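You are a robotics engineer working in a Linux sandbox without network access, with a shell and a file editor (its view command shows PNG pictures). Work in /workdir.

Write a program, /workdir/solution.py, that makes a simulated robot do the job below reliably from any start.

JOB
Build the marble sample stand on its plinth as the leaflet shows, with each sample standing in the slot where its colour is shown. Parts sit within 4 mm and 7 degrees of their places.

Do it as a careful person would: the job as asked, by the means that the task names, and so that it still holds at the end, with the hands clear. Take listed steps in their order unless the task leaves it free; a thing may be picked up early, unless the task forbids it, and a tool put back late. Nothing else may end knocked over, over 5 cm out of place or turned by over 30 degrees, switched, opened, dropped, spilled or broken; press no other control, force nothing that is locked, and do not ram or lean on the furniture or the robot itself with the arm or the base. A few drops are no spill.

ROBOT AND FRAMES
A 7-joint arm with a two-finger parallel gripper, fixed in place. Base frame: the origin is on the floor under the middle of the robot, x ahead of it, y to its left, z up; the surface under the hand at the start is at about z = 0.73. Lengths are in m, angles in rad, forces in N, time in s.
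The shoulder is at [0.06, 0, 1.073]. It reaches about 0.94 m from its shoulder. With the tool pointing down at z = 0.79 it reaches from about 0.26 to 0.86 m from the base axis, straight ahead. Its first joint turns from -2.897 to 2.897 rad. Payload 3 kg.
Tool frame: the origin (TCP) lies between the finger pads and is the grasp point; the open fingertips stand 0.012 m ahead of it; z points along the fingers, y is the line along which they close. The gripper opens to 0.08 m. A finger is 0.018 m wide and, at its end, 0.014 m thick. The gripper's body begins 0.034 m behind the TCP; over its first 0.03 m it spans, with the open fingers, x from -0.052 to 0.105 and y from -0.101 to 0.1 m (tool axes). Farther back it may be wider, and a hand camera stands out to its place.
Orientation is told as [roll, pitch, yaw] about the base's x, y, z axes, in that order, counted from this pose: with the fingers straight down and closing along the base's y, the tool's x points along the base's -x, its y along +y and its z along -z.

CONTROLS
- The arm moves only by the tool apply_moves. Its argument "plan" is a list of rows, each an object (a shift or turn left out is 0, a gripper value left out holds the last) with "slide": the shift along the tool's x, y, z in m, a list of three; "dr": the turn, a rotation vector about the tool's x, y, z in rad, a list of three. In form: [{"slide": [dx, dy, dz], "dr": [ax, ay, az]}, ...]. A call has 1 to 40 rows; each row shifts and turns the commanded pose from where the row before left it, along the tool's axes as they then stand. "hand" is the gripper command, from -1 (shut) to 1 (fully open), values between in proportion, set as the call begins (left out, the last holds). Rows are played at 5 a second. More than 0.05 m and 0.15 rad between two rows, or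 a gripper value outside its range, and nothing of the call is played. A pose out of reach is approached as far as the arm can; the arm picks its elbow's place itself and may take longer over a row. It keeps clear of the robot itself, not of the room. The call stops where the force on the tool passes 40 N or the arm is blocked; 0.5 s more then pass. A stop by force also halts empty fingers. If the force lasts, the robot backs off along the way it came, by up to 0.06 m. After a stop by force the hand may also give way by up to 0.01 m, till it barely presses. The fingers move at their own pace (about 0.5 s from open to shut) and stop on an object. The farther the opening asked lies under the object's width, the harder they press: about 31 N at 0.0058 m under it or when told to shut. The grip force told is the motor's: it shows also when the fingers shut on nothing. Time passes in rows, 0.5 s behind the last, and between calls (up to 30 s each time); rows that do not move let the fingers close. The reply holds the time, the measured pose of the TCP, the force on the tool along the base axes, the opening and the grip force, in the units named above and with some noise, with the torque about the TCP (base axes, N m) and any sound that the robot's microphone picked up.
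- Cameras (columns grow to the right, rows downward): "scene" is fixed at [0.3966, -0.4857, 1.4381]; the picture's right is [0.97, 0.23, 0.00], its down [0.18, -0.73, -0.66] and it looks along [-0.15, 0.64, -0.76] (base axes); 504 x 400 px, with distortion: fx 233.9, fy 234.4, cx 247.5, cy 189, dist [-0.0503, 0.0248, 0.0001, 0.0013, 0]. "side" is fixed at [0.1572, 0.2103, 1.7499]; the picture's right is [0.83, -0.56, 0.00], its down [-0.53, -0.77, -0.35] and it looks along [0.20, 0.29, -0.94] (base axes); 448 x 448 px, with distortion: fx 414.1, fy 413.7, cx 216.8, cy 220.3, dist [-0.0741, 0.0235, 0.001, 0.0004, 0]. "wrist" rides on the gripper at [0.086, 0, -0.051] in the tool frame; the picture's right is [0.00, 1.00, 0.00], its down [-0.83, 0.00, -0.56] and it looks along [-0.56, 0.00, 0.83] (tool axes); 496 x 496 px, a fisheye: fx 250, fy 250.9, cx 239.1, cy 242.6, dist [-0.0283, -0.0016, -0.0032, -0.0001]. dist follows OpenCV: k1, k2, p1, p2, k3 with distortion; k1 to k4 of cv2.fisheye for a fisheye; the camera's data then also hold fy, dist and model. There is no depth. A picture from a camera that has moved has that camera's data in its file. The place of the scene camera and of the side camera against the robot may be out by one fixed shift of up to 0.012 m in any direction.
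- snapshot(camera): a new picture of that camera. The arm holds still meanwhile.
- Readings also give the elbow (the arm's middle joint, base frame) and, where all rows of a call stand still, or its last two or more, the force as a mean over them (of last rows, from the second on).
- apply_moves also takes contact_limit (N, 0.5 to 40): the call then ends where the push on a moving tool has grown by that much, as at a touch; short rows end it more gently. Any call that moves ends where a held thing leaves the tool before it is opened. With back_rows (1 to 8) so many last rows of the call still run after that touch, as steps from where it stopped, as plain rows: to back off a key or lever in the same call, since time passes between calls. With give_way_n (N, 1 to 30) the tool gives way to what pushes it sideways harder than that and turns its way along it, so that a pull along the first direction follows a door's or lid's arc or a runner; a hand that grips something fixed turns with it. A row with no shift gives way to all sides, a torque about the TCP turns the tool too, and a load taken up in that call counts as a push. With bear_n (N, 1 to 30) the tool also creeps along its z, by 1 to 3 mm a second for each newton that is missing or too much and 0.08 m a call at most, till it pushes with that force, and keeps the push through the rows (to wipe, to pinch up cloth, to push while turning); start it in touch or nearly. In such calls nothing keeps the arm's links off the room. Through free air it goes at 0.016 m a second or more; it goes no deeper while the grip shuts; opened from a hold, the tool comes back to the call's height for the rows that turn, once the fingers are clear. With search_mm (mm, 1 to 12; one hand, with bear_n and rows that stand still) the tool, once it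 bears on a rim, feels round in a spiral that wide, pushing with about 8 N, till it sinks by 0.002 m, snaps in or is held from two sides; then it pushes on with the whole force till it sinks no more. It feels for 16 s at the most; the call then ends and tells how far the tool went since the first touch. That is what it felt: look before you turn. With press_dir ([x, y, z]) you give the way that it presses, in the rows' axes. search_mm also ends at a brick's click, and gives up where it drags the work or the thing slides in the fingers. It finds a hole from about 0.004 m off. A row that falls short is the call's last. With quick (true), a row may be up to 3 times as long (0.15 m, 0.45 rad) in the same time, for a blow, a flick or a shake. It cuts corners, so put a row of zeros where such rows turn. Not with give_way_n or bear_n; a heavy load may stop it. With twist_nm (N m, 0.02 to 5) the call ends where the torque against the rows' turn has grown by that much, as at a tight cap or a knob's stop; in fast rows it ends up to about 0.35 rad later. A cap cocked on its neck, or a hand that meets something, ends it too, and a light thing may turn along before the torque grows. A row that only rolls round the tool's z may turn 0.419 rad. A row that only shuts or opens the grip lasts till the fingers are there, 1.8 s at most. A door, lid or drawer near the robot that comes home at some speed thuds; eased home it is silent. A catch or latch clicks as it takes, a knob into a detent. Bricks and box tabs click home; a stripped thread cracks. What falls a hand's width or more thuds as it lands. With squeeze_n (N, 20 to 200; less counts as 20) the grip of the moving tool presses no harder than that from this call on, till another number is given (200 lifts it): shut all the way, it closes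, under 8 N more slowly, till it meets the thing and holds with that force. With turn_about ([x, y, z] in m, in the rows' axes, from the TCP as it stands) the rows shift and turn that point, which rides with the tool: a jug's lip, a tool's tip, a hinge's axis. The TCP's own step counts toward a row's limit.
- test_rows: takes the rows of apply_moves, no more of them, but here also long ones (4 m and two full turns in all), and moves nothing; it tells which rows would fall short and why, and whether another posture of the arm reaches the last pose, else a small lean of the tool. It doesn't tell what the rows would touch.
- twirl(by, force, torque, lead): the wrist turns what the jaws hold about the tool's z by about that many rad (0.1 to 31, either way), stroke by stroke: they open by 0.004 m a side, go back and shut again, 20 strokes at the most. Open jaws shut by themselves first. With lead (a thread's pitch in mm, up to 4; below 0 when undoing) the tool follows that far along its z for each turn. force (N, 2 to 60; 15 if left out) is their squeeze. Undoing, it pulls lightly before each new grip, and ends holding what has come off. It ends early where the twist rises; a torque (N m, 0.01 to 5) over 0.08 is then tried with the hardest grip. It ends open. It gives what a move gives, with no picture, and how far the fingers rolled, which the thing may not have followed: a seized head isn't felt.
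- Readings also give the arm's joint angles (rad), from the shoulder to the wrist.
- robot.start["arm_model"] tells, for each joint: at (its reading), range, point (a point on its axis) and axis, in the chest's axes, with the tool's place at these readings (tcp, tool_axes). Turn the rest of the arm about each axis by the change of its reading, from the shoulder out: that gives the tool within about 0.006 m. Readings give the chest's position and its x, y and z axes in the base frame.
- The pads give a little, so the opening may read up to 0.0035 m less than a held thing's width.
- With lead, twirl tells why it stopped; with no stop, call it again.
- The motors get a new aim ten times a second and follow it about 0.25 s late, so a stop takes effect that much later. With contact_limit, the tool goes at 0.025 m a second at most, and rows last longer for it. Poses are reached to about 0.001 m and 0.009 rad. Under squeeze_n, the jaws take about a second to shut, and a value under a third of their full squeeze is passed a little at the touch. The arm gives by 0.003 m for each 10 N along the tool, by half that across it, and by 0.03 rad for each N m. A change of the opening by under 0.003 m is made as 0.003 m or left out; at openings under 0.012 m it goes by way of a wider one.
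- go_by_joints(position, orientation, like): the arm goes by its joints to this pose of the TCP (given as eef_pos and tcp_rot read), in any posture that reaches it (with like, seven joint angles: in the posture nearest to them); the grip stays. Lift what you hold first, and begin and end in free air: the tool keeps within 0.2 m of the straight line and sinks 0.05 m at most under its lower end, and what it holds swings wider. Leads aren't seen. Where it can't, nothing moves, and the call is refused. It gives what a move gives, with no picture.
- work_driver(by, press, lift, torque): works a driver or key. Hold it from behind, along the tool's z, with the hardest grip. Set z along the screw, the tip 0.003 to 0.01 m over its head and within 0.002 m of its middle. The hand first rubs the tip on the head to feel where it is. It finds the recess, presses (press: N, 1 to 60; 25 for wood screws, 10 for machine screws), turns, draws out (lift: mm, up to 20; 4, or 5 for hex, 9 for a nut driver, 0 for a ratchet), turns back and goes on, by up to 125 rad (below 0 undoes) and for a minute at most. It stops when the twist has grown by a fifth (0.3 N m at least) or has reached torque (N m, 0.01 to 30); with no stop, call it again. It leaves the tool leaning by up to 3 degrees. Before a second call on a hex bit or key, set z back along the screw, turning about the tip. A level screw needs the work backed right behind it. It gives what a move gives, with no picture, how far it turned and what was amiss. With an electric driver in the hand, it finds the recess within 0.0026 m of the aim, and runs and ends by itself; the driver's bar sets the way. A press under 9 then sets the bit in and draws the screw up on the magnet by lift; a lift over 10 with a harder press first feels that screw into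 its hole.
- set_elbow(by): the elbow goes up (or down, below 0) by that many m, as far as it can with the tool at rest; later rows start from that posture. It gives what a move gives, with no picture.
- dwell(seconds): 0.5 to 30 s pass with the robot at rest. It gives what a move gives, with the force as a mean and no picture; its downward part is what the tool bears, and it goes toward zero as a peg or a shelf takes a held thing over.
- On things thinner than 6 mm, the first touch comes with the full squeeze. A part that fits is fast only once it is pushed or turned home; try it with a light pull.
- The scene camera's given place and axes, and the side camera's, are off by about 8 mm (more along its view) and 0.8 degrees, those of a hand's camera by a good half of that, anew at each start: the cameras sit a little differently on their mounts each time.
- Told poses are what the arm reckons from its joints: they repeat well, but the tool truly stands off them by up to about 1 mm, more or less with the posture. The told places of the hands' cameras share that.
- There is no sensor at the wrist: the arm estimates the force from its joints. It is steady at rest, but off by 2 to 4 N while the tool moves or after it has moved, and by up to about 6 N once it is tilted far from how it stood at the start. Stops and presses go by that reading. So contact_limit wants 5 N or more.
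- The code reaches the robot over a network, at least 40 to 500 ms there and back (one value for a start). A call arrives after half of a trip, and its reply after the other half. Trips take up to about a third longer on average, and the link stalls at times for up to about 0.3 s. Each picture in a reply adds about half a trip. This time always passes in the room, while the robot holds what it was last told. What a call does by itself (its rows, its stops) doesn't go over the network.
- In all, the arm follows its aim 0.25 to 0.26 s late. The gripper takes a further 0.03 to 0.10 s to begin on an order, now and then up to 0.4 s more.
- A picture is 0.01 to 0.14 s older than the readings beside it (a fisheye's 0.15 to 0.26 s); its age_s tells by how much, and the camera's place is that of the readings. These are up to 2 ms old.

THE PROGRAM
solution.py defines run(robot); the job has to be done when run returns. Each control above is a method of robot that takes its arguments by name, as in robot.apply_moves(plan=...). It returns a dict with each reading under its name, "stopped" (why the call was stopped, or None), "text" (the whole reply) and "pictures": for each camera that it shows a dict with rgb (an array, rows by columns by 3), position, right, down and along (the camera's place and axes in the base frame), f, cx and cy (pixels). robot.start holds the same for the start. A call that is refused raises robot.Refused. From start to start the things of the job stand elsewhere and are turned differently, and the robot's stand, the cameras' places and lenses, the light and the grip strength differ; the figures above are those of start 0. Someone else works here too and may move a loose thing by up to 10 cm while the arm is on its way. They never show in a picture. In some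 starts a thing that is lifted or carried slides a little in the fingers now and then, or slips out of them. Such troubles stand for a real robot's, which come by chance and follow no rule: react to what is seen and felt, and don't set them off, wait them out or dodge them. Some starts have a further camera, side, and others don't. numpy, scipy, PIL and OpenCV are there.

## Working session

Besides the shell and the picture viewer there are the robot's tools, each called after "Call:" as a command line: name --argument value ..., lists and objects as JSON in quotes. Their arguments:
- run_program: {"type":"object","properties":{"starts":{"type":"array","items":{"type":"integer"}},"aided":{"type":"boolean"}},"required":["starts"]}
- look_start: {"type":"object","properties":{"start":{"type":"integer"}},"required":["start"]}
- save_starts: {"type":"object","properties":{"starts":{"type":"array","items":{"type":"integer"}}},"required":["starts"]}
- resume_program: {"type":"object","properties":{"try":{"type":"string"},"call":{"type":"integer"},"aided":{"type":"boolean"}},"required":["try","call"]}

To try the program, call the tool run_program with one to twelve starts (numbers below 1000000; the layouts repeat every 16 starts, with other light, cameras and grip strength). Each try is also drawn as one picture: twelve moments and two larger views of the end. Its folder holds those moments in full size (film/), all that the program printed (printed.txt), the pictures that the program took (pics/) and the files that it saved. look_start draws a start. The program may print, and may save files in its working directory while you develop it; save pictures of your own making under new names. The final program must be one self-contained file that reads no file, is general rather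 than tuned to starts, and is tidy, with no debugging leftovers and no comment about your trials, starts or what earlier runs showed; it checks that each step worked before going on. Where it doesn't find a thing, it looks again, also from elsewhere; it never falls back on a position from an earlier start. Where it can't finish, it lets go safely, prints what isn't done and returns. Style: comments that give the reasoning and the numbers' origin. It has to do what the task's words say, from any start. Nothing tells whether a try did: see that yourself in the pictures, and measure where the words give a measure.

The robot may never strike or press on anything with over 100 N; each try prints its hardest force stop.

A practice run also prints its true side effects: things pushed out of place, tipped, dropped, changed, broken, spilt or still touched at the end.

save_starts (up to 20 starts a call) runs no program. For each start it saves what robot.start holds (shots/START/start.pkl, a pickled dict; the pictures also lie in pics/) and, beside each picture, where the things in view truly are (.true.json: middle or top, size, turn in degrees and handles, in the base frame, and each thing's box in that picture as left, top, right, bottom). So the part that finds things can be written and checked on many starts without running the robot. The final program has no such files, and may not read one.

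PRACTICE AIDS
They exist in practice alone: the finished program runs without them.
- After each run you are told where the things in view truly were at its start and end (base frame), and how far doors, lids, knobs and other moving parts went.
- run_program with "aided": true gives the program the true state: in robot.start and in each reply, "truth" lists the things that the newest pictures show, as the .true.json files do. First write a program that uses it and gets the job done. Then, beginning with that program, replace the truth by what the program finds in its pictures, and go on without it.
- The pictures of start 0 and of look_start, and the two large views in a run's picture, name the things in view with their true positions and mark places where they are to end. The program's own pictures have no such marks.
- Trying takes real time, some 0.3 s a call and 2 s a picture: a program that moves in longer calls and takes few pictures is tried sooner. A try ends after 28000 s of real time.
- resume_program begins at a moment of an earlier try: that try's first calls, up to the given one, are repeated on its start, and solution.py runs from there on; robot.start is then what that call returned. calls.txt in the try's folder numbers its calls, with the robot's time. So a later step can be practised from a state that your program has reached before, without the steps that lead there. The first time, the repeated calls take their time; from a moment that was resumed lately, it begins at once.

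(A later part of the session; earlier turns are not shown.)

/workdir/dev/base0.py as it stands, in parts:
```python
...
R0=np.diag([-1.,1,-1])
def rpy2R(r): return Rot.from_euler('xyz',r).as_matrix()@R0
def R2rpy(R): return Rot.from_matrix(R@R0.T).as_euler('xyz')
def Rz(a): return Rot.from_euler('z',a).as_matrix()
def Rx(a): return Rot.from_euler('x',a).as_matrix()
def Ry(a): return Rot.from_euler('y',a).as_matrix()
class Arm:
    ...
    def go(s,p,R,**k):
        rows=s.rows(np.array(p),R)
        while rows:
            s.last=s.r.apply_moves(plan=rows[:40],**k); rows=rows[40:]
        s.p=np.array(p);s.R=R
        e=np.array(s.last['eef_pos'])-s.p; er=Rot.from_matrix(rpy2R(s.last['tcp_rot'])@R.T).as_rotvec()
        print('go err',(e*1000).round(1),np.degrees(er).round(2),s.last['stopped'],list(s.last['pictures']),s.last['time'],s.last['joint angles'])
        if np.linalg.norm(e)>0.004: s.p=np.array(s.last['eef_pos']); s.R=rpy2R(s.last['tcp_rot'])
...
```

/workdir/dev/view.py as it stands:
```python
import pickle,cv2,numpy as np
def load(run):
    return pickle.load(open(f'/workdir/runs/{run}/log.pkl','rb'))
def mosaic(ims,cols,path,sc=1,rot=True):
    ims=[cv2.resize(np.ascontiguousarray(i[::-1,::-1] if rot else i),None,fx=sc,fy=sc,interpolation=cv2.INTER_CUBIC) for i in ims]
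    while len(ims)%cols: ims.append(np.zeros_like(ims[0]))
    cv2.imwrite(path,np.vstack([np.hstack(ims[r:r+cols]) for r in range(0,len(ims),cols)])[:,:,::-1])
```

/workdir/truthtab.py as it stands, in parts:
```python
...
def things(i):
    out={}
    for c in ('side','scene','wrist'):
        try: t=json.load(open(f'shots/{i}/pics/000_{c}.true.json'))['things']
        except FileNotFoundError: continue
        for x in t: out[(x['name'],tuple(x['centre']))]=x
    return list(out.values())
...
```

View /tmp/a.png

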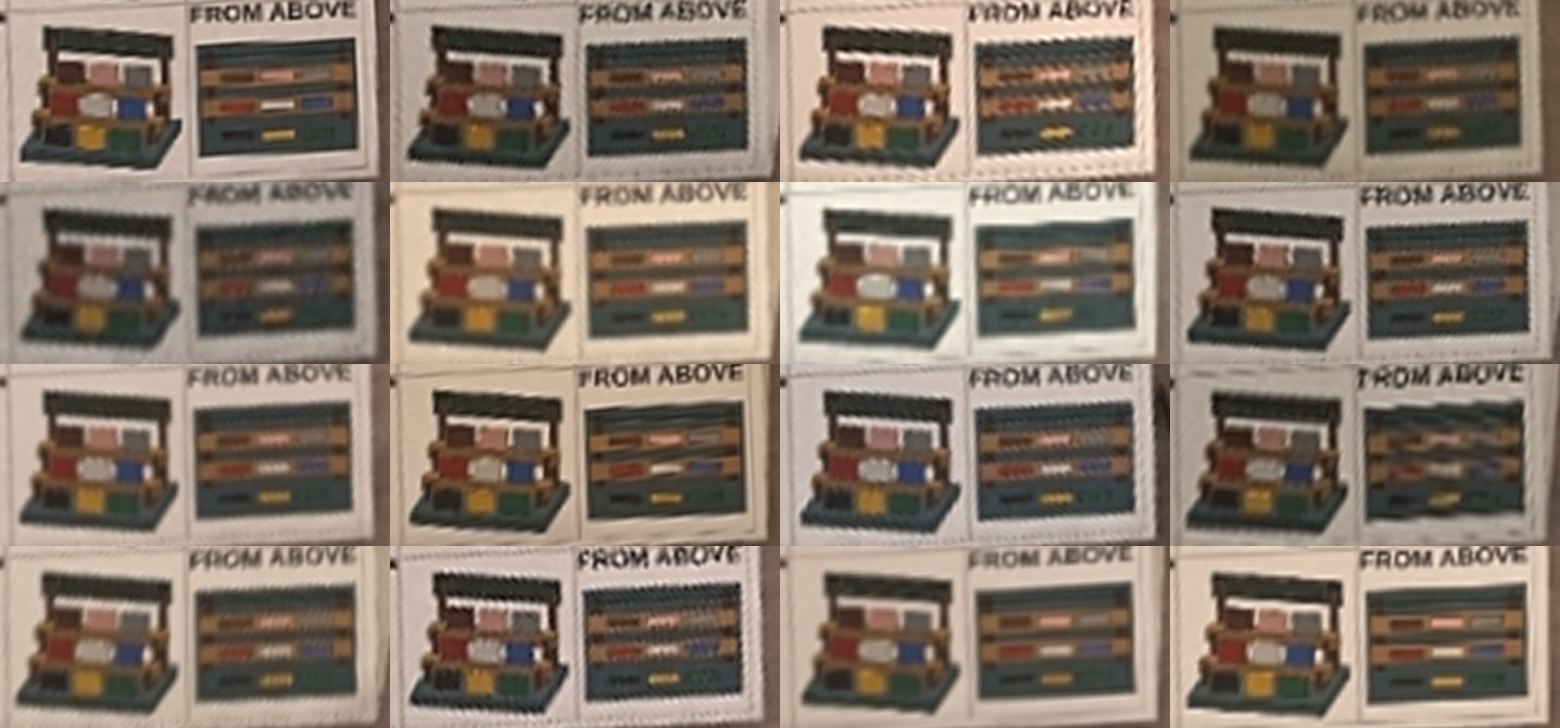

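View /workdir/runs/003_start9/film.png

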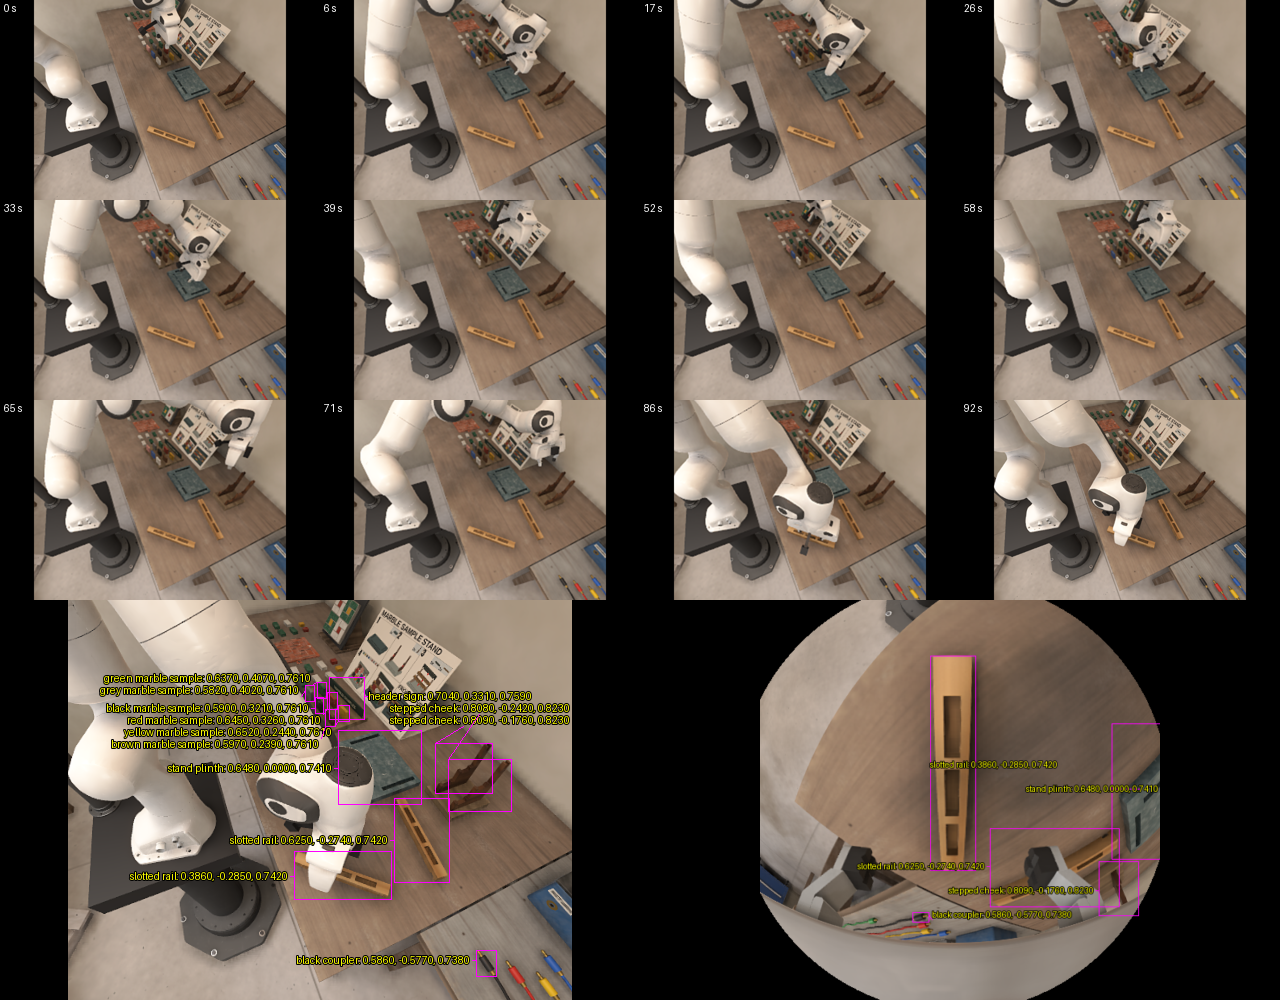

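```bash
cd /workdir; cat dev/base0.py > solution.py; cat >> solution.py <<'E'
def run(robot):
    A=Arm(robot)
    def mv(dp,dR=None,n=1,tail=0,**k):
        R=A.R if dR is None else Rot.from_rotvec(dR).as_matrix()@A.R
        rv=Rot.from_matrix(A.R.T@R).as_rotvec()
        rows=[{'slide':(A.R.T@dp/n).tolist(),'dr':(rv/n).tolist()}]*n+[{'slide':[0,0,0]}]*tail
        A.last=robot.apply_moves(plan=rows,**k); A.p=A.p+dp;A.R=R
    def err(p,R,tag,snap=False):
        e=np.array(A.last['eef_pos'])-p; er=Rot.from_matrix(rpy2R(A.last['tcp_rot'])@R.T).as_rotvec()
        s=''
        if snap:
            c=robot.snapshot(camera='wrist')['pictures']['wrist']; Rt=rpy2R(A.last['tcp_rot'])
            s='cam %s %s %s'%((Rt.T@(c['position']-A.last['eef_pos'])*1000).round(1),(Rt.T@c['along']).round(4),(Rt.T@c['right']).round(4))
        print(tag,(e*1000).round(1),np.degrees(er).round(2),A.last['tcp_rot'],A.last['ft_force'],round(A.last['time'],1),s)
        return e,er
    for p,R in (([.62,0.1,.83],Ry(-.5)@R0),([.66,-0.02,.86],Rz(np.pi/2)@R0),([.6,0.0,.82],R0)):
        p=np.array(p);A.go(p+[0,0,.1],R);A.go(p,R)
        e,er=err(p,R,'arr',True)
        A.last=robot.dwell(seconds=1);e,er=err(p,R,'dwell')
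        for i in range(3):
            mv(-e,-er,tail=1);e,er=err(p,R,'fix',i==2)
        for i in range(3):
            p=p+[0,0,-.004];mv(np.array([0,0,-.004]),n=2,contact_limit=6);e,er=err(p,R,'down')
        for i in range(2):
            mv(-e,-er,tail=1);e,er=err(p,R,'fix')
        for i in range(2):
            p=p+[0,0,-.01];mv(np.array([0,0,-.01]),n=4,contact_limit=6);e,er=err(p,R,'down10')
        for d in ([.0003,0,0],[.0003,0,0],[-.0003,0,0],[0,.0003,0],[0,.0003,0],[0,-.0003,0]):
            mv(np.array(d),tail=1);e,er=err(p,R,'step %s'%d)
        A.go(p+[0,0,.1],R)
    def touch(R,z0,hand,xy=(0.42,0.1),n=30):
        A.go([xy[0],xy[1],0.83],R,hand=hand)
        A.go([xy[0],xy[1],z0],R)
        r=robot.apply_moves(plan=[{'slide':(R.T@[0,0,-0.002]).tolist()}]*n,contact_limit=6)
        r2=robot.dwell(seconds=0.6)
        print('TOUCH',np.degrees(R2rpy(R)).round(),hand,r2['eef_pos'],r2['tcp_rot'],r2['ft_force'],r2['grip_width'])
        A.p=np.array(r2['eef_pos']);A.R=rpy2R(r2['tcp_rot'])
        A.go([xy[0],xy[1],0.83],R)
    for a in (0,8,16,24,-16,35):
        touch(Rx(np.radians(a))@R0,0.79,0.25)
    pickle.dump(A.log,open('log.pkl','wb'))
E
```

```text
(no output)
```

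Call:
run_program --starts '[9]' --aided true

```text
start 9: the program ran to its end; ended at 168 s after 96 calls; force stops 1, the hardest at 40 N; side effects: none; picture: runs/005_start9/film.png
truly, at the start (base frame, m): stepped cheek middle [0.809, -0.176, 0.823], turned -91.0 degrees; stepped cheek middle [0.808, -0.242, 0.823], turned -91.0 degrees; slotted rail middle [0.386, -0.285, 0.742], turned -44.0 degrees; slotted rail middle [0.625, -0.274, 0.742], turned -98.0 degrees; header sign middle [0.704, 0.331, 0.759], turned -85.0 degrees; black marble sample middle [0.59, 0.321, 0.761], turned -85.0 degrees; yellow marble sample middle [0.652, 0.244, 0.761], turned -85.0 degrees; green marble sample middle [0.637, 0.407, 0.761], turned -85.0 degrees; red marble sample middle [0.645, 0.326, 0.761], turned -85.0 degrees; white marble sample middle [0.543, 0.234, 0.761], turned -85.0 degrees; blue marble sample middle [0.535, 0.316, 0.761], turned -85.0 degrees; brown marble sample middle [0.597, 0.239, 0.761], turned -85.0 degrees; pink marble sample middle [0.528, 0.397, 0.761], turned -85.0 degrees; grey marble sample middle [0.582, 0.402, 0.761], turned -85.0 degrees; stand plinth middle [0.648, 0.0, 0.741], turned -90.0 degrees; sample holder middle [0.62, 0.323, 0.739], turned -85.0 degrees
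truly, at the end (base frame, m): stepped cheek middle [0.809, -0.176, 0.823], turned -91.0 degrees; stepped cheek middle [0.808, -0.242, 0.823], turned -91.0 degrees; slotted rail middle [0.386, -0.285, 0.742], turned -44.0 degrees; slotted rail middle [0.625, -0.274, 0.742], turned -98.0 degrees; header sign middle [0.704, 0.331, 0.759], turned -85.0 degrees; black marble sample middle [0.59, 0.321, 0.761], turned -85.0 degrees; yellow marble sample middle [0.652, 0.244, 0.761], turned -85.0 degrees; green marble sample middle [0.637, 0.407, 0.761], turned -85.0 degrees; red marble sample middle [0.645, 0.326, 0.761], turned -85.0 degrees; white marble sample middle [0.543, 0.234, 0.761], turned -85.0 degrees; blue marble sample middle [0.535, 0.316, 0.761], turned -85.0 degrees; brown marble sample middle [0.597, 0.239, 0.761], turned -85.0 degrees; pink marble sample middle [0.528, 0.397, 0.761], turned -85.0 degrees; grey marble sample middle [0.582, 0.402, 0.761], turned -85.0 degrees; stand plinth middle [0.648, 0.0, 0.741], turned -90.0 degrees; sample holder middle [0.62, 0.323, 0.739], turned -85.0 degrees
[-0.5 -0.6  0.5] [ 0.   -0.23  0.11] None [] 101.6 [-0.487, 0.077, 0.712, 2.806, -0.185, 0.278, 0.4]
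go err [-0.6  0.   0.4] [-0.    0.11  0.11] None [] 102.9 [-0.321, 0.251, 0.452, 2.751, -0.592, 0.197, 0.7]
TOUCH [0. 0. 0.] 0.25 [0.4196, 0.0996, 0.7421] [0.001, 0.0, 0.002] [-0.2, 0.1, -1.0] 0.05
go err [ 0.1 -0.3 -0.2] [ 0.17 -0.11  0.06] None [] 112.2 [-0.562, 0.087, 0.778, 2.803, -0.209, 0.281, 0.415]
go err [ 0.4 -0.1  0.4] [ 0.08 -0.11  0.  ] None [] 113.5 [-0.737, 0.103, 0.977, 2.819, 0.223, 0.237, 0.019]
go err [0.6 0.  0.2] [-0.09  0.    0.  ] None [] 114.8 [-0.478, 0.278, 0.613, 2.793, -0.192, 0.106, 0.305]
TOUCH [8. 0. 0.] 0.25 [0.42, 0.0994, 0.7476] [0.14, 0.0, -0.002] [-0.5, -0.6, 0.6] 0.05
go err [-0.4  0.  -0.2] [ 0.08 -0.11 -0.11] None [] 123.5 [-0.719, 0.103, 0.962, 2.822, 0.23, 0.232, 0.016]
go err [-0.2 -0.2  0.2] [-0.07 -0.23 -0.  ] None [] 124.9 [-0.944, 0.154, 1.178, 2.81, 0.564, 0.243, -0.321]
go err [ 0.8 -0.1  0. ] [-0.13 -0.    0.11] None [] 126.2 [-0.67, 0.333, 0.84, 2.794, 0.33, 0.086, -0.192]
TOUCH [16.  0.  0.] 0.25 [0.4201, 0.0992, 0.7525] [0.276, -0.002, 0.0] [-0.3, -1.3, -0.3] 0.05
go err [ 0.5 -1.1  0. ] [-0.01  0.11  0.23] None [] 134.3 [-0.927, 0.152, 1.157, 2.803, 0.564, 0.255, -0.326]
go err [ 0.1 -0.7  0.5] [-0.11  0.29  0.29] None [] 135.7 [-1.11, 0.237, 1.283, 2.789, 0.709, 0.288, -0.529]
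go err [ 0.6 -0.1  0.2] [0.41 0.12 0.4 ] None [] 136.9 [-0.881, 0.426, 1.009, 2.77, 0.585, 0.124, -0.506]
TOUCH [24.  0.  0.] 0.25 [0.4203, 0.0992, 0.7575] [0.424, 0.002, 0.004] [0.1, -1.0, 1.9] 0.05
go err [-0.4  0.7 -0.4] [-0.4  -0.29 -0.4 ] None [] 144.6 [-1.121, 0.255, 1.299, 2.8, 0.689, 0.251, -0.503]
go err [-0.3  0.4 -0.5] [-0.21  0.   -0.17] None [] 147.0 [-0.311, 0.108, 0.599, 2.702, -0.688, 0.539, 0.918]
go err [-0.6  0.4 -0.5] [-0.21  0.11 -0.17] None [] 148.3 [-0.264, 0.271, 0.506, 2.649, -0.93, 0.513, 1.112]
TOUCH [-16.   0.   0.] 0.25 [0.4196, 0.1016, 0.7526] [-0.281, 0.002, -0.001] [-1.0, 0.2, -0.8] 0.05
go err [-0.4 -0.6  0.4] [ 0.01 -0.   -0.11] None [] 156.4 [-0.302, 0.103, 0.586, 2.707, -0.679, 0.534, 0.906]
go err [0.4 0.4 0.4] [0.01 0.   0.11] None [] 158.9 [-1.126, 0.281, 1.225, 2.747, 0.976, 0.419, -0.846]
go err [ 0.8  0.1 -0.5] [0.01 0.06 0.11] None [] 160.2 [-0.974, 0.489, 1.04, 2.717, 0.897, 0.248, -0.873]
TOUCH [35.  0.  0.] 0.25 [0.4204, 0.1001, 0.7626] [0.609, 0.0, 0.001] [0.6, 0.0, 1.7] 0.0498
go err [-0.7 -0.1 -0.1] [-0.22  0.   -0.23] None [] 167.4 [-1.136, 0.284, 1.234, 2.752, 0.974, 0.41, -0.843]
```

```bash
cd /workdir; grep -v "^go" runs/005_start9/printed.txt
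```

```text
arr [ 0.1  0.  -0.2] [-0.1  -0.06  0.06] [-0.002, -0.501, 0.002] [-0.6, -0.3, -0.5] 3.4 cam [ 86.3   0.7 -50.9] [-5.624e-01 -1.000e-04  8.267e-01] [-8.e-04  1.e+00 -4.e-04]
dwell [-0.1  0.3 -0.2] [-0.2   0.06  0.12] [-0.004, -0.499, 0.004] [-0.5, 0.0, -0.6] 6.2 
fix [-0.2  0.2 -0.3] [ 0.35 -0.23  0.08] [0.007, -0.504, -0.002] [-0.9, 0.5, -0.9] 7.7 
fix [ 0.7 -0.3  0.5] [-0.2  -0.06  0.12] [-0.004, -0.501, 0.004] [-1.7, 0.5, -0.3] 9.0 
fix [ 0.2  0.  -0.5] [ 0.    0.46 -0.4 ] [0.0, -0.492, -0.007] [0.2, 0.3, -0.6] 10.4 cam [ 85.9   0.9 -51.4] [-5.633e-01 -3.000e-04  8.262e-01] [-0.0025  1.     -0.0014]
down [-0.4  0.4 -0.5] [ 0.1   0.46 -0.35] [0.002, -0.492, -0.007] [-0.9, 0.6, -1.5] 12.6 
down [-0.3  0.  -0.1] [ 0.1   0.46 -0.4 ] [0.002, -0.492, -0.008] [-0.6, 0.2, -0.9] 13.9 
down [-0.7  0.1 -0.8] [ 0.1   0.46 -0.35] [0.002, -0.492, -0.007] [-0.4, 0.3, -0.2] 15.3 
fix [ 0.2 -0.5  0.5] [-0.2   0.06  0.12] [-0.004, -0.499, 0.004] [-1.3, 1.1, 1.1] 16.7 
fix [ 0.5  0.3 -0.3] [ 0.35 -0.17  0.08] [0.007, -0.503, -0.002] [-0.9, 0.6, -0.1] 18.1 
down10 [0.1 0.5 0.1] [ 0.35 -0.17  0.08] [0.007, -0.503, -0.002] [-0.4, -0.9, -0.1] 19.9 
down10 [ 0.4  0.  -0.2] [ 0.25 -0.11  0.02] [0.005, -0.502, -0.002] [-1.6, 0.4, 0.1] 21.7 
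step [0.0003, 0, 0] [ 0.4  0.1 -0.1] [ 0.25 -0.11  0.02] [0.005, -0.502, -0.002] [-1.2, 0.4, 0.0] 23.1 
step [0.0003, 0, 0] [ 0.4  0.  -0.1] [ 0.25 -0.11  0.02] [0.005, -0.502, -0.002] [-1.3, 0.7, 0.1] 24.4 
step [-0.0003, 0, 0] [ 0.4  0.  -0.1] [ 0.25 -0.11  0.02] [0.005, -0.502, -0.002] [-1.4, 0.6, 0.2] 25.9 
step [0, 0.0003, 0] [ 0.4  0.  -0.1] [ 0.25 -0.11  0.02] [0.005, -0.502, -0.002] [-1.3, 0.6, 0.1] 27.2 
step [0, 0.0003, 0] [ 0.8  0.9 -0.4] [ 0.25 -0.11  0.02] [0.005, -0.502, -0.002] [-1.2, 0.6, -0.7] 28.6 
step [0, -0.0003, 0] [ 0.8  1.  -0.4] [ 0.25 -0.11  0.02] [0.005, -0.502, -0.002] [-0.9, 0.6, -0.5] 30.1 
arr [ 0.4  1.  -0.3] [-0.11  0.11  0.18] [0.002, 0.002, 1.574] [-0.3, -0.7, -0.8] 37.3 cam [ 86.1   0.6 -50.9] [-0.5636 -0.003   0.8262] [-0.0015  1.      0.0025]
dwell [ 0.   0.4 -0.5] [-0.11  0.06  0.13] [0.001, 0.002, 1.573] [-0.9, -0.9, -0.3] 40.0 
fix [0.  0.5 0. ] [-0.11  0.11  0.18] [0.002, 0.002, 1.574] [-0.5, -0.7, -1.0] 41.4 
fix [-0.2 -0.6  0.6] [ 0.29 -0.12 -0.39] [-0.002, -0.005, 1.564] [-0.1, -0.7, 0.0] 42.8 
fix [ 0.3  0.3 -0.9] [-0.11  0.11  0.18] [0.002, 0.002, 1.574] [-0.9, -0.3, -1.3] 44.2 cam [ 85.6   0.2 -51.1] [-0.5636 -0.0029  0.8262] [-0.0015  1.      0.0023]
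down [ 0.2  0.  -0.4] [-0.11  0.11  0.13] [0.002, 0.002, 1.573] [0.4, 0.1, -0.6] 46.3 
down [ 0.2 -0.1 -0.3] [-0.11  0.11  0.13] [0.002, 0.002, 1.573] [0.6, -0.2, -0.8] 47.8 
down [ 0.1 -0.1  0.1] [-0.11  0.11  0.13] [0.002, 0.002, 1.573] [0.4, 0.1, -0.4] 49.2 
fix [ 0.2 -0.3 -0.7] [-0.11  0.11  0.13] [0.002, 0.002, 1.573] [-0.1, 0.1, -0.7] 50.6 
fix [ 0.1 -0.1  0.4] [ 0.29 -0.17  0.18] [-0.003, -0.005, 1.574] [-0.7, -1.1, -0.8] 52.0 
down10 [ 0.1 -0.1  0.9] [ 0.29 -0.17  0.18] [-0.003, -0.005, 1.574] [-1.3, -0.2, 0.4] 53.7 
down10 [0.1 0.  0. ] [ 0.29 -0.17  0.07] [-0.003, -0.005, 1.572] [0.0, 0.1, -0.3] 55.6 
step [0.0003, 0, 0] [0.  0.  0.1] [ 0.29 -0.17  0.07] [-0.003, -0.005, 1.572] [-0.1, 0.0, 0.0] 57.1 
step [0.0003, 0, 0] [0.7 0.2 0.3] [ 0.29 -0.17  0.07] [-0.003, -0.005, 1.572] [-0.1, -0.1, -1.0] 58.6 
step [-0.0003, 0, 0] [0.8 0.2 0.3] [ 0.29 -0.17  0.07] [-0.003, -0.005, 1.572] [-0.4, -0.1, -0.9] 60.0 
step [0, 0.0003, 0] [0.8 0.1 0.3] [ 0.29 -0.17  0.07] [-0.003, -0.005, 1.572] [-0.2, 0.0, -1.1] 61.3 
step [0, 0.0003, 0] [0.4 1.5 0.4] [ 0.29 -0.17  0.07] [-0.003, -0.005, 1.572] [-0.2, 0.0, -1.9] 62.7 
step [0, -0.0003, 0] [0.4 1.5 0.4] [ 0.29 -0.17  0.07] [-0.003, -0.005, 1.572] [0.1, 0.1, -2.0] 64.2 
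arr [0.3 0.7 0.4] [0.   0.   0.11] [0.0, 0.0, 0.002] [-0.9, 0.6, 0.3] 71.0 cam [ 86.7   0.1 -51.4] [-0.564   0.0021  0.8258] [-9.e-04  1.e+00 -3.e-03]
dwell [-0.1  0.4  0.4] [0.11 0.   0.11] [0.002, 0.0, 0.002] [-0.3, -0.4, 0.0] 73.7 
fix [-0.1  0.4 -0.3] [0.11 0.   0.11] [0.002, 0.0, 0.002] [-0.2, -1.1, 0.3] 75.2 
fix [ 0.2 -1.  -0.6] [-0.29  0.17  0.12] [-0.005, 0.003, 0.002] [0.6, 0.5, -0.1] 76.5 
fix [0.3 0.3 0.4] [ 0.11 -0.   -0.4 ] [0.002, 0.0, -0.007] [0.0, 0.7, -1.4] 78.1 cam [ 86.4   0.7 -51.1] [-5.638e-01  4.000e-04  8.259e-01] [-4.e-04  1.e+00 -8.e-04]
down [0.2 0.4 0.8] [ 0.11 -0.   -0.29] [0.002, 0.0, -0.005] [0.4, 0.3, -1.5] 80.2 
down [0.  0.3 0.5] [ 0.11 -0.   -0.4 ] [0.002, 0.0, -0.007] [0.0, -1.4, -0.1] 81.6 
down [-0.1  0.1  1.3] [ 0.11 -0.   -0.4 ] [0.002, 0.0, -0.007] [-0.8, 0.1, -0.1] 83.0 
fix [ 0.1 -0.1 -0.3] [0.11 0.   0.11] [0.002, 0.0, 0.002] [-0.2, 0.9, -1.3] 84.5 
fix [ 0.1 -0.1 -0.3] [0.11 0.   0.11] [0.002, 0.0, 0.002] [-0.3, 1.0, -1.2] 85.8 
down10 [-0.1  0.3 -0.3] [0.11 0.   0.11] [0.002, 0.0, 0.002] [-0.9, 0.3, -1.1] 87.7 
down10 [ 0.1 -0.1 -0.4] [0.11 0.   0.11] [0.002, 0.0, 0.002] [-0.7, -0.5, -0.9] 89.6 
step [0.0003, 0, 0] [-0.1 -0.2 -0.3] [0.11 0.   0.11] [0.002, 0.0, 0.002] [-0.8, -0.4, -0.7] 90.9 
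step [0.0003, 0, 0] [-0.1 -0.2 -0.3] [0.11 0.   0.11] [0.002, 0.0, 0.002] [-0.9, -0.4, -0.7] 92.3 
step [-0.0003, 0, 0] [-0.1 -0.1 -0.3] [0.11 0.   0.11] [0.002, 0.0, 0.002] [-0.9, -0.5, -0.7] 93.7 
step [0, 0.0003, 0] [ 0.6  0.9 -0.3] [0.11 0.   0.11] [0.002, 0.0, 0.002] [-0.9, -0.1, -0.8] 95.1 
step [0, 0.0003, 0] [ 0.5  0.9 -0.2] [0.11 0.   0.11] [0.002, 0.0, 0.002] [-1.1, 0.1, -0.8] 96.6 
step [0, -0.0003, 0] [ 0.5  0.9 -0.2] [0.11 0.   0.11] [0.002, 0.0, 0.002] [-0.9, -0.2, -1.0] 98.0 
TOUCH [0. 0. 0.] 0.25 [0.4196, 0.0996, 0.7421] [0.001, 0.0, 0.002] [-0.2, 0.1, -1.0] 0.05
TOUCH [8. 0. 0.] 0.25 [0.42, 0.0994, 0.7476] [0.14, 0.0, -0.002] [-0.5, -0.6, 0.6] 0.05
TOUCH [16.  0.  0.] 0.25 [0.4201, 0.0992, 0.7525] [0.276, -0.002, 0.0] [-0.3, -1.3, -0.3] 0.05
TOUCH [24.  0.  0.] 0.25 [0.4203, 0.0992, 0.7575] [0.424, 0.002, 0.004] [0.1, -1.0, 1.9] 0.05
TOUCH [-16.   0.   0.] 0.25 [0.4196, 0.1016, 0.7526] [-0.281, 0.002, -0.001] [-1.0, 0.2, -0.8] 0.05
TOUCH [35.  0.  0.] 0.25 [0.4204, 0.1001, 0.7626] [0.609, 0.0, 0.001] [0.6, 0.0, 1.7] 0.0498
```

```bash
cd /workdir; grep -n "^go" runs/005_start9/printed.txt | head -12 | cut -c1-330; cat dev/base0.py > solution.py; cat >> solution.py <<'E'
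def run(robot):
    A=Arm(robot); rng=np.random.default_rng(0); out=[]
    def mv(p,R,n=1,tail=0,**k):
        rv=Rot.from_matrix(A.R.T@R).as_rotvec()
        return [{'slide':(A.R.T@(p-A.p)/n).tolist(),'dr':(rv/n).tolist()}]*n+[{'slide':[0,0,0]}]*tail
    def rec(tag,snap=False):
        d={k:A.last[k] for k in('eef_pos','tcp_rot','joint angles','time')}; d.update(tag=tag,p=A.p.copy(),R=A.R.copy())
        if snap:
            c=robot.snapshot(camera='wrist')['pictures']['wrist']; d['cam']={k:c[k] for k in('position','right','down','along')}
        out.append(d)
    def path(ps,tail):
        rows=[]
        for p,R,n in ps:
            rows+=mv(p,R,n);A.p=p;A.R=R
        A.last=robot.apply_moves(plan=rows+[{'slide':[0,0,0]}]*tail)
    for p,R in (([.62,0.08,.86],Ry(-.5)@R0),([.64,-0.02,.88],Rz(np.pi/2)@R0),([.6,0.0,.85],R0),([.58,0.3,.88],R0),([.7,-0.05,.95],Rz(-np.pi/2)@R0),([.45,-0.2,.85],Rz(-1)@R0)):
        p=np.array(p);A.go(p+[0,0,.12],R);A.go(p,R);rec('arr')
        for i in range(4):
            A.last=robot.dwell(seconds=0.5);rec('dwell',i==3)
        for i in range(4):
            path([(p+[0,0,.012],R,1),(p,R,1)],4);rec('updown')
        for i in range(6):
            Rr=Rot.from_rotvec([.02,.02,.02]).as_matrix()@R
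            path([(p+[.003,.003,.006],Rr,1),(p+[.003,.003,.006],Rr,1),(p,R,1)],4);rec('loop')
        for i in range(6):
            d=np.array([.0002,.0002,0])*(i+1)
            path([(p+[.003,.003,.006],Rr,1),(p+[.003,.003,.006],Rr,1),(p+d,R,1)],4);rec('loopd',i==5)
        for i in range(3):
            path([(A.p+[0,0,-.002],R,1)],2);rec('down2')
        A.go(p+[0,0,.12],R)
    pickle.dump(out,open('log.pkl','wb'))
E
```

```text
1:go err [0.4 0.1 0.2] [-0.25  0.06 -0.02] None [] 1.8 [0.18, 0.185, -0.086, 2.416, -0.684, 0.059, 0.775]
2:go err [ 0.1  0.  -0.2] [-0.1  -0.06  0.06] None [] 3.4 [0.59, 0.525, -0.553, 2.321, -0.913, -0.236, 1.114]
21:go err [-0.1 -0.1  0.1] [-0.25  0.11  0.15] None [] 31.8 [0.262, 0.274, -0.195, 2.384, -0.853, -0.012, 0.939]
22:go err [ 0.3  0.4 -0.2] [-0.11  0.11  0.3 ] None [] 35.6 [-0.845, 0.426, 0.873, 1.979, -0.41, 0.923, -1.335]
23:go err [ 0.4  1.  -0.3] [-0.11  0.11  0.18] None [] 37.3 [-0.724, 0.597, 0.719, 2.002, -0.574, 0.756, -1.23]
42:go err [-0.5  0.3 -0.6] [-0.11 -0.    0.13] None [] 65.8 [-0.805, 0.473, 0.822, 2.0, -0.457, 0.86, -1.304]
43:go err [0.  0.8 0.2] [ 0.29  0.11 -0.  ] None [] 69.4 [-0.628, 0.239, 0.63, 2.244, -0.208, 0.716, 0.147]
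44:go err [0.3 0.7 0.4] [0.   0.   0.11] None [] 71.0 [-0.543, 0.475, 0.508, 2.232, -0.454, 0.531, 0.314]
63:go err [-0.3 -0.4 -0.3] [ 0.11 -0.11  0.11] None [] 99.6 [-0.609, 0.312, 0.6, 2.253, -0.29, 0.648, 0.199]
64:go err [-0.5 -0.6  0.5] [ 0.   -0.23  0.11] None [] 101.6 [-0.487, 0.077, 0.712, 2.806, -0.185, 0.278, 0.4]
65:go err [-0.6  0.   0.4] [-0.    0.11  0.11] None [] 102.9 [-0.321, 0.251, 0.452, 2.751, -0.592, 0.197, 0.7]
67:go err [ 0.1 -0.3 -0.2] [ 0.17 -0.11  0.06] None [] 112.2 [-0.562, 0.087, 0.778, 2.803, -0.209, 0.281, 0.415]
```

Call:
run_program --starts '[9]' --aided true

```text
start 9: the program ran to its end; ended at 337 s after 168 calls; force stops 0; side effects: none; picture: runs/006_start9/film.png
truly, at the start (base frame, m): stepped cheek middle [0.809, -0.176, 0.823], turned -91.0 degrees; stepped cheek middle [0.808, -0.242, 0.823], turned -91.0 degrees; slotted rail middle [0.386, -0.285, 0.742], turned -44.0 degrees; slotted rail middle [0.625, -0.274, 0.742], turned -98.0 degrees; header sign middle [0.704, 0.331, 0.759], turned -85.0 degrees; black marble sample middle [0.59, 0.321, 0.761], turned -85.0 degrees; yellow marble sample middle [0.652, 0.244, 0.761], turned -85.0 degrees; green marble sample middle [0.637, 0.407, 0.761], turned -85.0 degrees; red marble sample middle [0.645, 0.326, 0.761], turned -85.0 degrees; white marble sample middle [0.543, 0.234, 0.761], turned -85.0 degrees; blue marble sample middle [0.535, 0.316, 0.761], turned -85.0 degrees; brown marble sample middle [0.597, 0.239, 0.761], turned -85.0 degrees; pink marble sample middle [0.528, 0.397, 0.761], turned -85.0 degrees; grey marble sample middle [0.582, 0.402, 0.761], turned -85.0 degrees; stand plinth middle [0.648, 0.0, 0.741], turned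 -90.0 degrees; sample holder middle [0.62, 0.323, 0.739], turned -85.0 degrees
truly, at the end (base frame, m): stepped cheek middle [0.809, -0.176, 0.823], turned -91.0 degrees; stepped cheek middle [0.808, -0.242, 0.823], turned -91.0 degrees; slotted rail middle [0.386, -0.285, 0.742], turned -44.0 degrees; slotted rail middle [0.625, -0.274, 0.742], turned -98.0 degrees; header sign middle [0.704, 0.331, 0.759], turned -85.0 degrees; black marble sample middle [0.59, 0.321, 0.761], turned -85.0 degrees; yellow marble sample middle [0.652, 0.244, 0.761], turned -85.0 degrees; green marble sample middle [0.637, 0.407, 0.761], turned -85.0 degrees; red marble sample middle [0.645, 0.326, 0.761], turned -85.0 degrees; white marble sample middle [0.543, 0.234, 0.761], turned -85.0 degrees; blue marble sample middle [0.535, 0.316, 0.761], turned -85.0 degrees; brown marble sample middle [0.597, 0.239, 0.761], turned -85.0 degrees; pink marble sample middle [0.528, 0.397, 0.761], turned -85.0 degrees; grey marble sample middle [0.582, 0.402, 0.761], turned -85.0 degrees; stand plinth middle [0.648, 0.0, 0.741], turned -90.0 degrees; cheek holder middle [0.808, -0.209, 0.742], turned -91.0 degrees
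go err [ 0.   0.5 -0.2] [-0.    0.46  0.11] None [] 1.6 [0.044, 0.054, 0.066, 2.45, -0.347, 0.157, 0.436]
go err [0.7 0.1 0.5] [-0.1  -0.06  0.06] None [] 3.2 [0.421, 0.398, -0.41, 2.372, -0.857, -0.155, 0.958]
go err [-0.7 -0.9 -1.3] [0.   0.06 0.  ] None [] 55.1 [-0.234, 0.059, 0.33, 2.452, -0.428, 0.15, 0.497]
go err [-0.3 -0.7 -0.8] [ 0.   -0.17  0.13] None [] 58.7 [-0.442, 0.185, 0.421, 2.044, -0.096, 0.927, -1.541]
go err [-0.3 -0.3 -0.1] [ 0.   -0.11  0.01] None [] 60.4 [-0.394, 0.393, 0.363, 2.107, -0.22, 0.675, -1.456]
go err [-0.2 -0.4 -1.1] [-0.11 -0.    0.41] None [] 112.0 [-0.464, 0.19, 0.447, 2.04, -0.103, 0.932, -1.541]
go err [-0.1 -1.3 -0.2] [-0.12 -0.29 -0.23] None [] 115.6 [-0.325, 0.108, 0.325, 2.222, -0.049, 0.813, 0.035]
go err [ 0.2 -0.5 -0.8] [-0.11 -0.    0.06] None [] 117.3 [-0.312, 0.36, 0.298, 2.255, -0.201, 0.552, 0.138]
go err [-0.2 -1.3 -1. ] [ 0.11 -0.29  0.11] None [] 169.0 [-0.332, 0.11, 0.332, 2.222, -0.047, 0.812, 0.028]
go err [-0.8 -0.7 -0.8] [-0.11 -0.11 -0.  ] None [] 171.4 [-0.012, 0.265, 0.567, 1.963, -0.176, 0.96, 0.642]
go err [-1.1 -0.8  0. ] [0.   0.   0.11] None [] 173.1 [0.058, 0.463, 0.478, 2.026, -0.316, 0.723, 0.731]
go err [-0.6 -1.3 -1.4] [ 0.   -0.11  0.17] None [] 224.4 [0.003, 0.262, 0.55, 1.967, -0.168, 0.956, 0.632]
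go err [ 1.  -1.  -0.3] [-0.11  0.4  -0.07] None [] 228.1 [-0.265, 0.3, 0.213, 1.677, -0.07, 1.178, 1.536]
go err [ 1.6 -0.6 -0.3] [-0.17  0.17  0.1 ] None [] 229.7 [-0.243, 0.422, 0.183, 1.819, -0.099, 0.913, 1.553]
go err [ 1.3 -0.8 -1.2] [0.   0.   0.39] None [] 281.1 [-0.25, 0.297, 0.192, 1.686, -0.061, 1.166, 1.522]
go err [ 1.4 -2.5 -0.3] [-0.12  0.19  0.17] None [] 283.6 [-0.464, -0.168, -0.012, 2.548, -0.007, 0.763, 0.525]
go err [ 1.8 -2.1  0.1] [-0.06  0.3   0.11] None [] 285.2 [-0.457, 0.133, -0.019, 2.594, -0.003, 0.421, 0.525]
go err [ 1.3 -2.6 -0.3] [-0.06  0.1   0.11] None [] 337.0 [-0.52, -0.168, 0.044, 2.55, 0.007, 0.761, 0.515]
```

```bash
cd /workdir/dev; python3 -c "
from view import *
from base0 import *
np.set_printoptions(suppress=True,linewidth=200)
L=load('006_start9')
for i,d in enumerate(L):
    Rt=rpy2R(d['tcp_rot']);e=np.array(d['eef_pos'])-d['p']; er=Rot.from_matrix(Rt@d['R'].T).as_rotvec()
    s=''
    if 'cam' in d:
        c=d['cam'];s='cam %s %s %s'%((Rt.T@(c['position']-d['eef_pos'])*1000).round(1),(Rt.T@c['along']).round(4),(Rt.T@c['right']).round(4))
    if i<72 or s: print(d['tag'],(e*1000).round(1),np.degrees(er).round(2),s)
"
```

```text
arr [0.7 0.1 0.5] [-0.1  -0.06  0.06] 
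dwell [0.4 0.1 0.3] [-0.2   0.06  0.12] 
dwell [0.4 0.1 0.3] [-0.2   0.06  0.12] 
dwell [0.4 0.1 0.3] [-0.2   0.06  0.12] 
dwell [0.4 0.1 0.3] [-0.2   0.06  0.12] cam [ 86.    1.  -50.9] [-0.5637  0.0001  0.826 ] [-0.0024  1.     -0.0019]
updown [-0.3  0.  -0.2] [-0.2   0.06  0.12] 
updown [-0.2 -0.3 -0.4] [-0.2   0.06  0.12] 
updown [ 0.4 -0.4  0.1] [-0.2   0.06  0.12] 
updown [ 0.1 -0.3 -0.7] [-0.2   0.06  0.12] 
loop [ 0.4 -0.3 -0.2] [ 0.1  -0.11  0.06] 
loop [ 0.  -0.2 -0.4] [ 0.25 -0.06  0.14] 
loop [ 0.2 -0.3 -0.5] [ 0.1  -0.06  0.11] 
loop [ 0.   0.1 -1. ] [-0.1   0.   -0.17] 
loop [ 0.2 -0.2 -0.4] [0.05 0.06 0.03] 
loop [-0.1 -0.6 -1. ] [-0.    0.11  0.17] 
loopd [-0.1 -0.5 -1.2] [ 0.2   0.06 -0.  ] 
loopd [ 0.  -0.5 -1. ] [0.1  0.06 0.17] 
loopd [ 0.1 -0.5 -0.8] [-0.    0.17  0.11] 
loopd [ 0.  -0.6 -0.5] [-0.    0.17  0.17] 
loopd [ 0.  -0.6 -0.5] [ 0.15 -0.06  0.08] 
loopd [-0.1 -0.7 -1. ] [0.1  0.17 0.17] cam [ 86.4   0.9 -51.2] [-0.5645 -0.0014  0.8254] [-0.0022  1.      0.0002]
down2 [-0.3 -0.7 -1. ] [0.1  0.17 0.17] 
down2 [-0.3 -0.6 -1.1] [0.1  0.17 0.17] 
down2 [-0.2 -0.6 -1.1] [0.1  0.17 0.17] 
arr [-0.3 -0.3 -0.1] [ 0.   -0.11  0.01] 
dwell [-0.6 -0.3 -0.4] [ 0.   0.  -0.1] 
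dwell [-0.6 -0.3 -0.4] [ 0.   0.  -0.1] 
dwell [-0.6 -0.3 -0.4] [ 0.   0.  -0.1] 
dwell [-0.6 -0.3 -0.4] [ 0.   0.  -0.1] cam [ 85.6   0.2 -50.9] [-0.5634 -0.0018  0.8262] [-0.0003  1.      0.002 ]
updown [-0.6  0.2 -0.4] [ 0.   0.  -0.1] 
updown [-0.5  0.1 -0.5] [ 0.   0.  -0.1] 
updown [-0.7 -0.4 -0.2] [ 0.   0.  -0.1] 
updown [-0.3  0.1 -0.6] [ 0.   0.  -0.1] 
loop [-0.1  0.2 -0.4] [0.11 0.17 0.41] 
loop [-0.2  0.2 -0.4] [ 0.11 -0.06  0.01] 
loop [ 0.2 -0.2 -0.3] [0.17 0.11 0.07] 
loop [-0.1 -0.4 -0.1] [0.17 0.11 0.07] 
loop [ 0.  -0.4 -0.6] [0.11 0.   0.07] 
loop [-0.1 -0.4 -0.2] [0.11 0.11 0.18] 
loopd [-0.3 -0.3 -0.6] [0.  0.  0.3] 
loopd [ 0.2 -0.8 -0.6] [-0.    0.11  0.3 ] 
loopd [-0.2 -0.7 -0.3] [0.  0.  0.3] 
loopd [ 0.  -0.8 -0.7] [-0.    0.11  0.3 ] 
loopd [-0.5 -0.7 -0.2] [-0.11 -0.    0.3 ] 
loopd [-0.3 -0.9 -0.7] [-0.12  0.11  0.41] cam [ 85.3   0.3 -51. ] [-0.5641 -0.0024  0.8258] [-0.0014  1.      0.0019]
down2 [-0.5 -0.9 -0.9] [-0.12  0.11  0.41] 
down2 [-0.3 -0.8 -0.9] [-0.12  0.11  0.41] 
down2 [-0.4 -0.8 -0.8] [-0.12  0.11  0.41] 
arr [ 0.2 -0.5 -0.8] [-0.11 -0.    0.06] 
dwell [ 0.1 -0.6 -0.8] [0.   0.   0.06] 
dwell [ 0.1 -0.6 -0.8] [0.   0.   0.06] 
dwell [ 0.1 -0.6 -0.8] [0.   0.   0.06] 
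dwell [ 0.1 -0.6 -0.8] [0.   0.   0.06] cam [ 86.5   0.8 -51.6] [-0.5631  0.0009  0.8264] [ 0.0003  1.     -0.0009]
updown [-0.2 -1.1 -1.1] [0.   0.   0.06] 
updown [-0.1 -1.  -0.8] [0.   0.   0.06] 
updown [-0.1 -1.  -0.3] [0.   0.   0.06] 
updown [ 0.  -0.9 -0.7] [0.   0.   0.06] 
loop [-0.1 -0.8  0.1] [0.   0.   0.06] 
loop [ 0.  -0.8  0. ] [0.   0.   0.17] 
loop [ 0.  -1.  -0.2] [0.   0.   0.17] 
loop [ 0.1 -0.8 -0.4] [-0.    0.11  0.4 ] 
loop [-0.2 -1.  -0.4] [0.17 0.   0.  ] 
loop [ 0.4 -0.7  0. ] [ 0.17  0.06 -0.  ] 
loopd [-0.1 -1.1 -0.2] [-0.    0.11  0.11] 
loopd [ 0.4 -1.1 -0.1] [0.   0.   0.11] 
loopd [ 0.  -1.  -0.5] [ 0.   -0.11  0.17] 
loopd [ 0.2 -1.2 -0.6] [0.11 0.   0.4 ] 
loopd [ 0.2 -1.3 -0.3] [0.11 0.   0.52] 
loopd [ 0.3 -1.2 -0.1] [ 0.11 -0.23  0.11] cam [ 86.4   1.  -51.3] [-0.5625  0.0002  0.8269] [-0.0005  1.     -0.0006]
down2 [ 0.1 -1.2 -0.5] [ 0.11 -0.23  0.11] 
down2 [ 0.  -1.4 -0.6] [ 0.11 -0.23  0.11] 
down2 [ 0.1 -1.2 -0.6] [ 0.11 -0.23  0.11] 
dwell [-1.1 -1.2 -0.2] [0.   0.   0.11] cam [ 86.3   0.8 -51.2] [-0.5632  0.0007  0.8263] [-0.001   1.     -0.0016]
loopd [-0.5 -1.9 -0.8] [0.17 0.23 0.23] cam [ 86.4   0.9 -51.5] [-0.5638  0.0015  0.826 ] [-0.0012  1.     -0.0025]
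dwell [ 1.3 -0.7 -0.7] [-0.17  0.29  0.1 ] cam [ 87.1  -0.1 -51.3] [-0.5611  0.0008  0.8278] [-0.001   1.     -0.0016]
loopd [ 0.9 -1.5 -0.5] [0.   0.   0.39] cam [ 87.   -0.1 -51. ] [-0.5608  0.0009  0.8279] [-0.0009  1.     -0.0018]
dwell [ 1.7 -1.7 -0.5] [-0.16  0.24  0.11] cam [ 86.9   0.  -51.2] [-0.5614  0.0008  0.8276] [-0.0008  1.     -0.0016]
loopd [ 1.8 -1.9  0.2] [0.   0.21 0.17] cam [ 87.    0.3 -51.1] [-0.5625  0.0012  0.8268] [-0.0004  1.     -0.0018]
```

```bash
cd /workdir; tail -35 runs/005_start9/calls.txt | tr '\n' ';'; grep -c "stopped" runs/005_start9/printed.txt; grep -v None runs/005_start9/printed.txt | grep "^go"
```

```text
62 93.7 s apply_moves;63 95.1 s apply_moves;64 96.6 s apply_moves;65 98.0 s apply_moves;66 99.6 s apply_moves;67 101.6 s apply_moves;68 102.9 s apply_moves;69 109.0 s apply_moves;70 110.6 s dwell;71 112.2 s apply_moves;72 113.5 s apply_moves;73 114.8 s apply_moves;74 120.4 s apply_moves;75 122.1 s dwell;76 123.5 s apply_moves;77 124.9 s apply_moves;78 126.2 s apply_moves;79 131.4 s apply_moves;80 132.9 s dwell;81 134.3 s apply_moves;82 135.7 s apply_moves;83 136.9 s apply_moves;84 141.6 s apply_moves;85 143.2 s dwell;86 144.6 s apply_moves;87 147.0 s apply_moves;88 148.3 s apply_moves;89 153.5 s apply_moves;90 155.0 s dwell;91 156.4 s apply_moves;92 158.9 s apply_moves;93 160.2 s apply_moves;94 164.4 s apply_moves;95 166.0 s dwell;96 167.4 s apply_moves;0
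```

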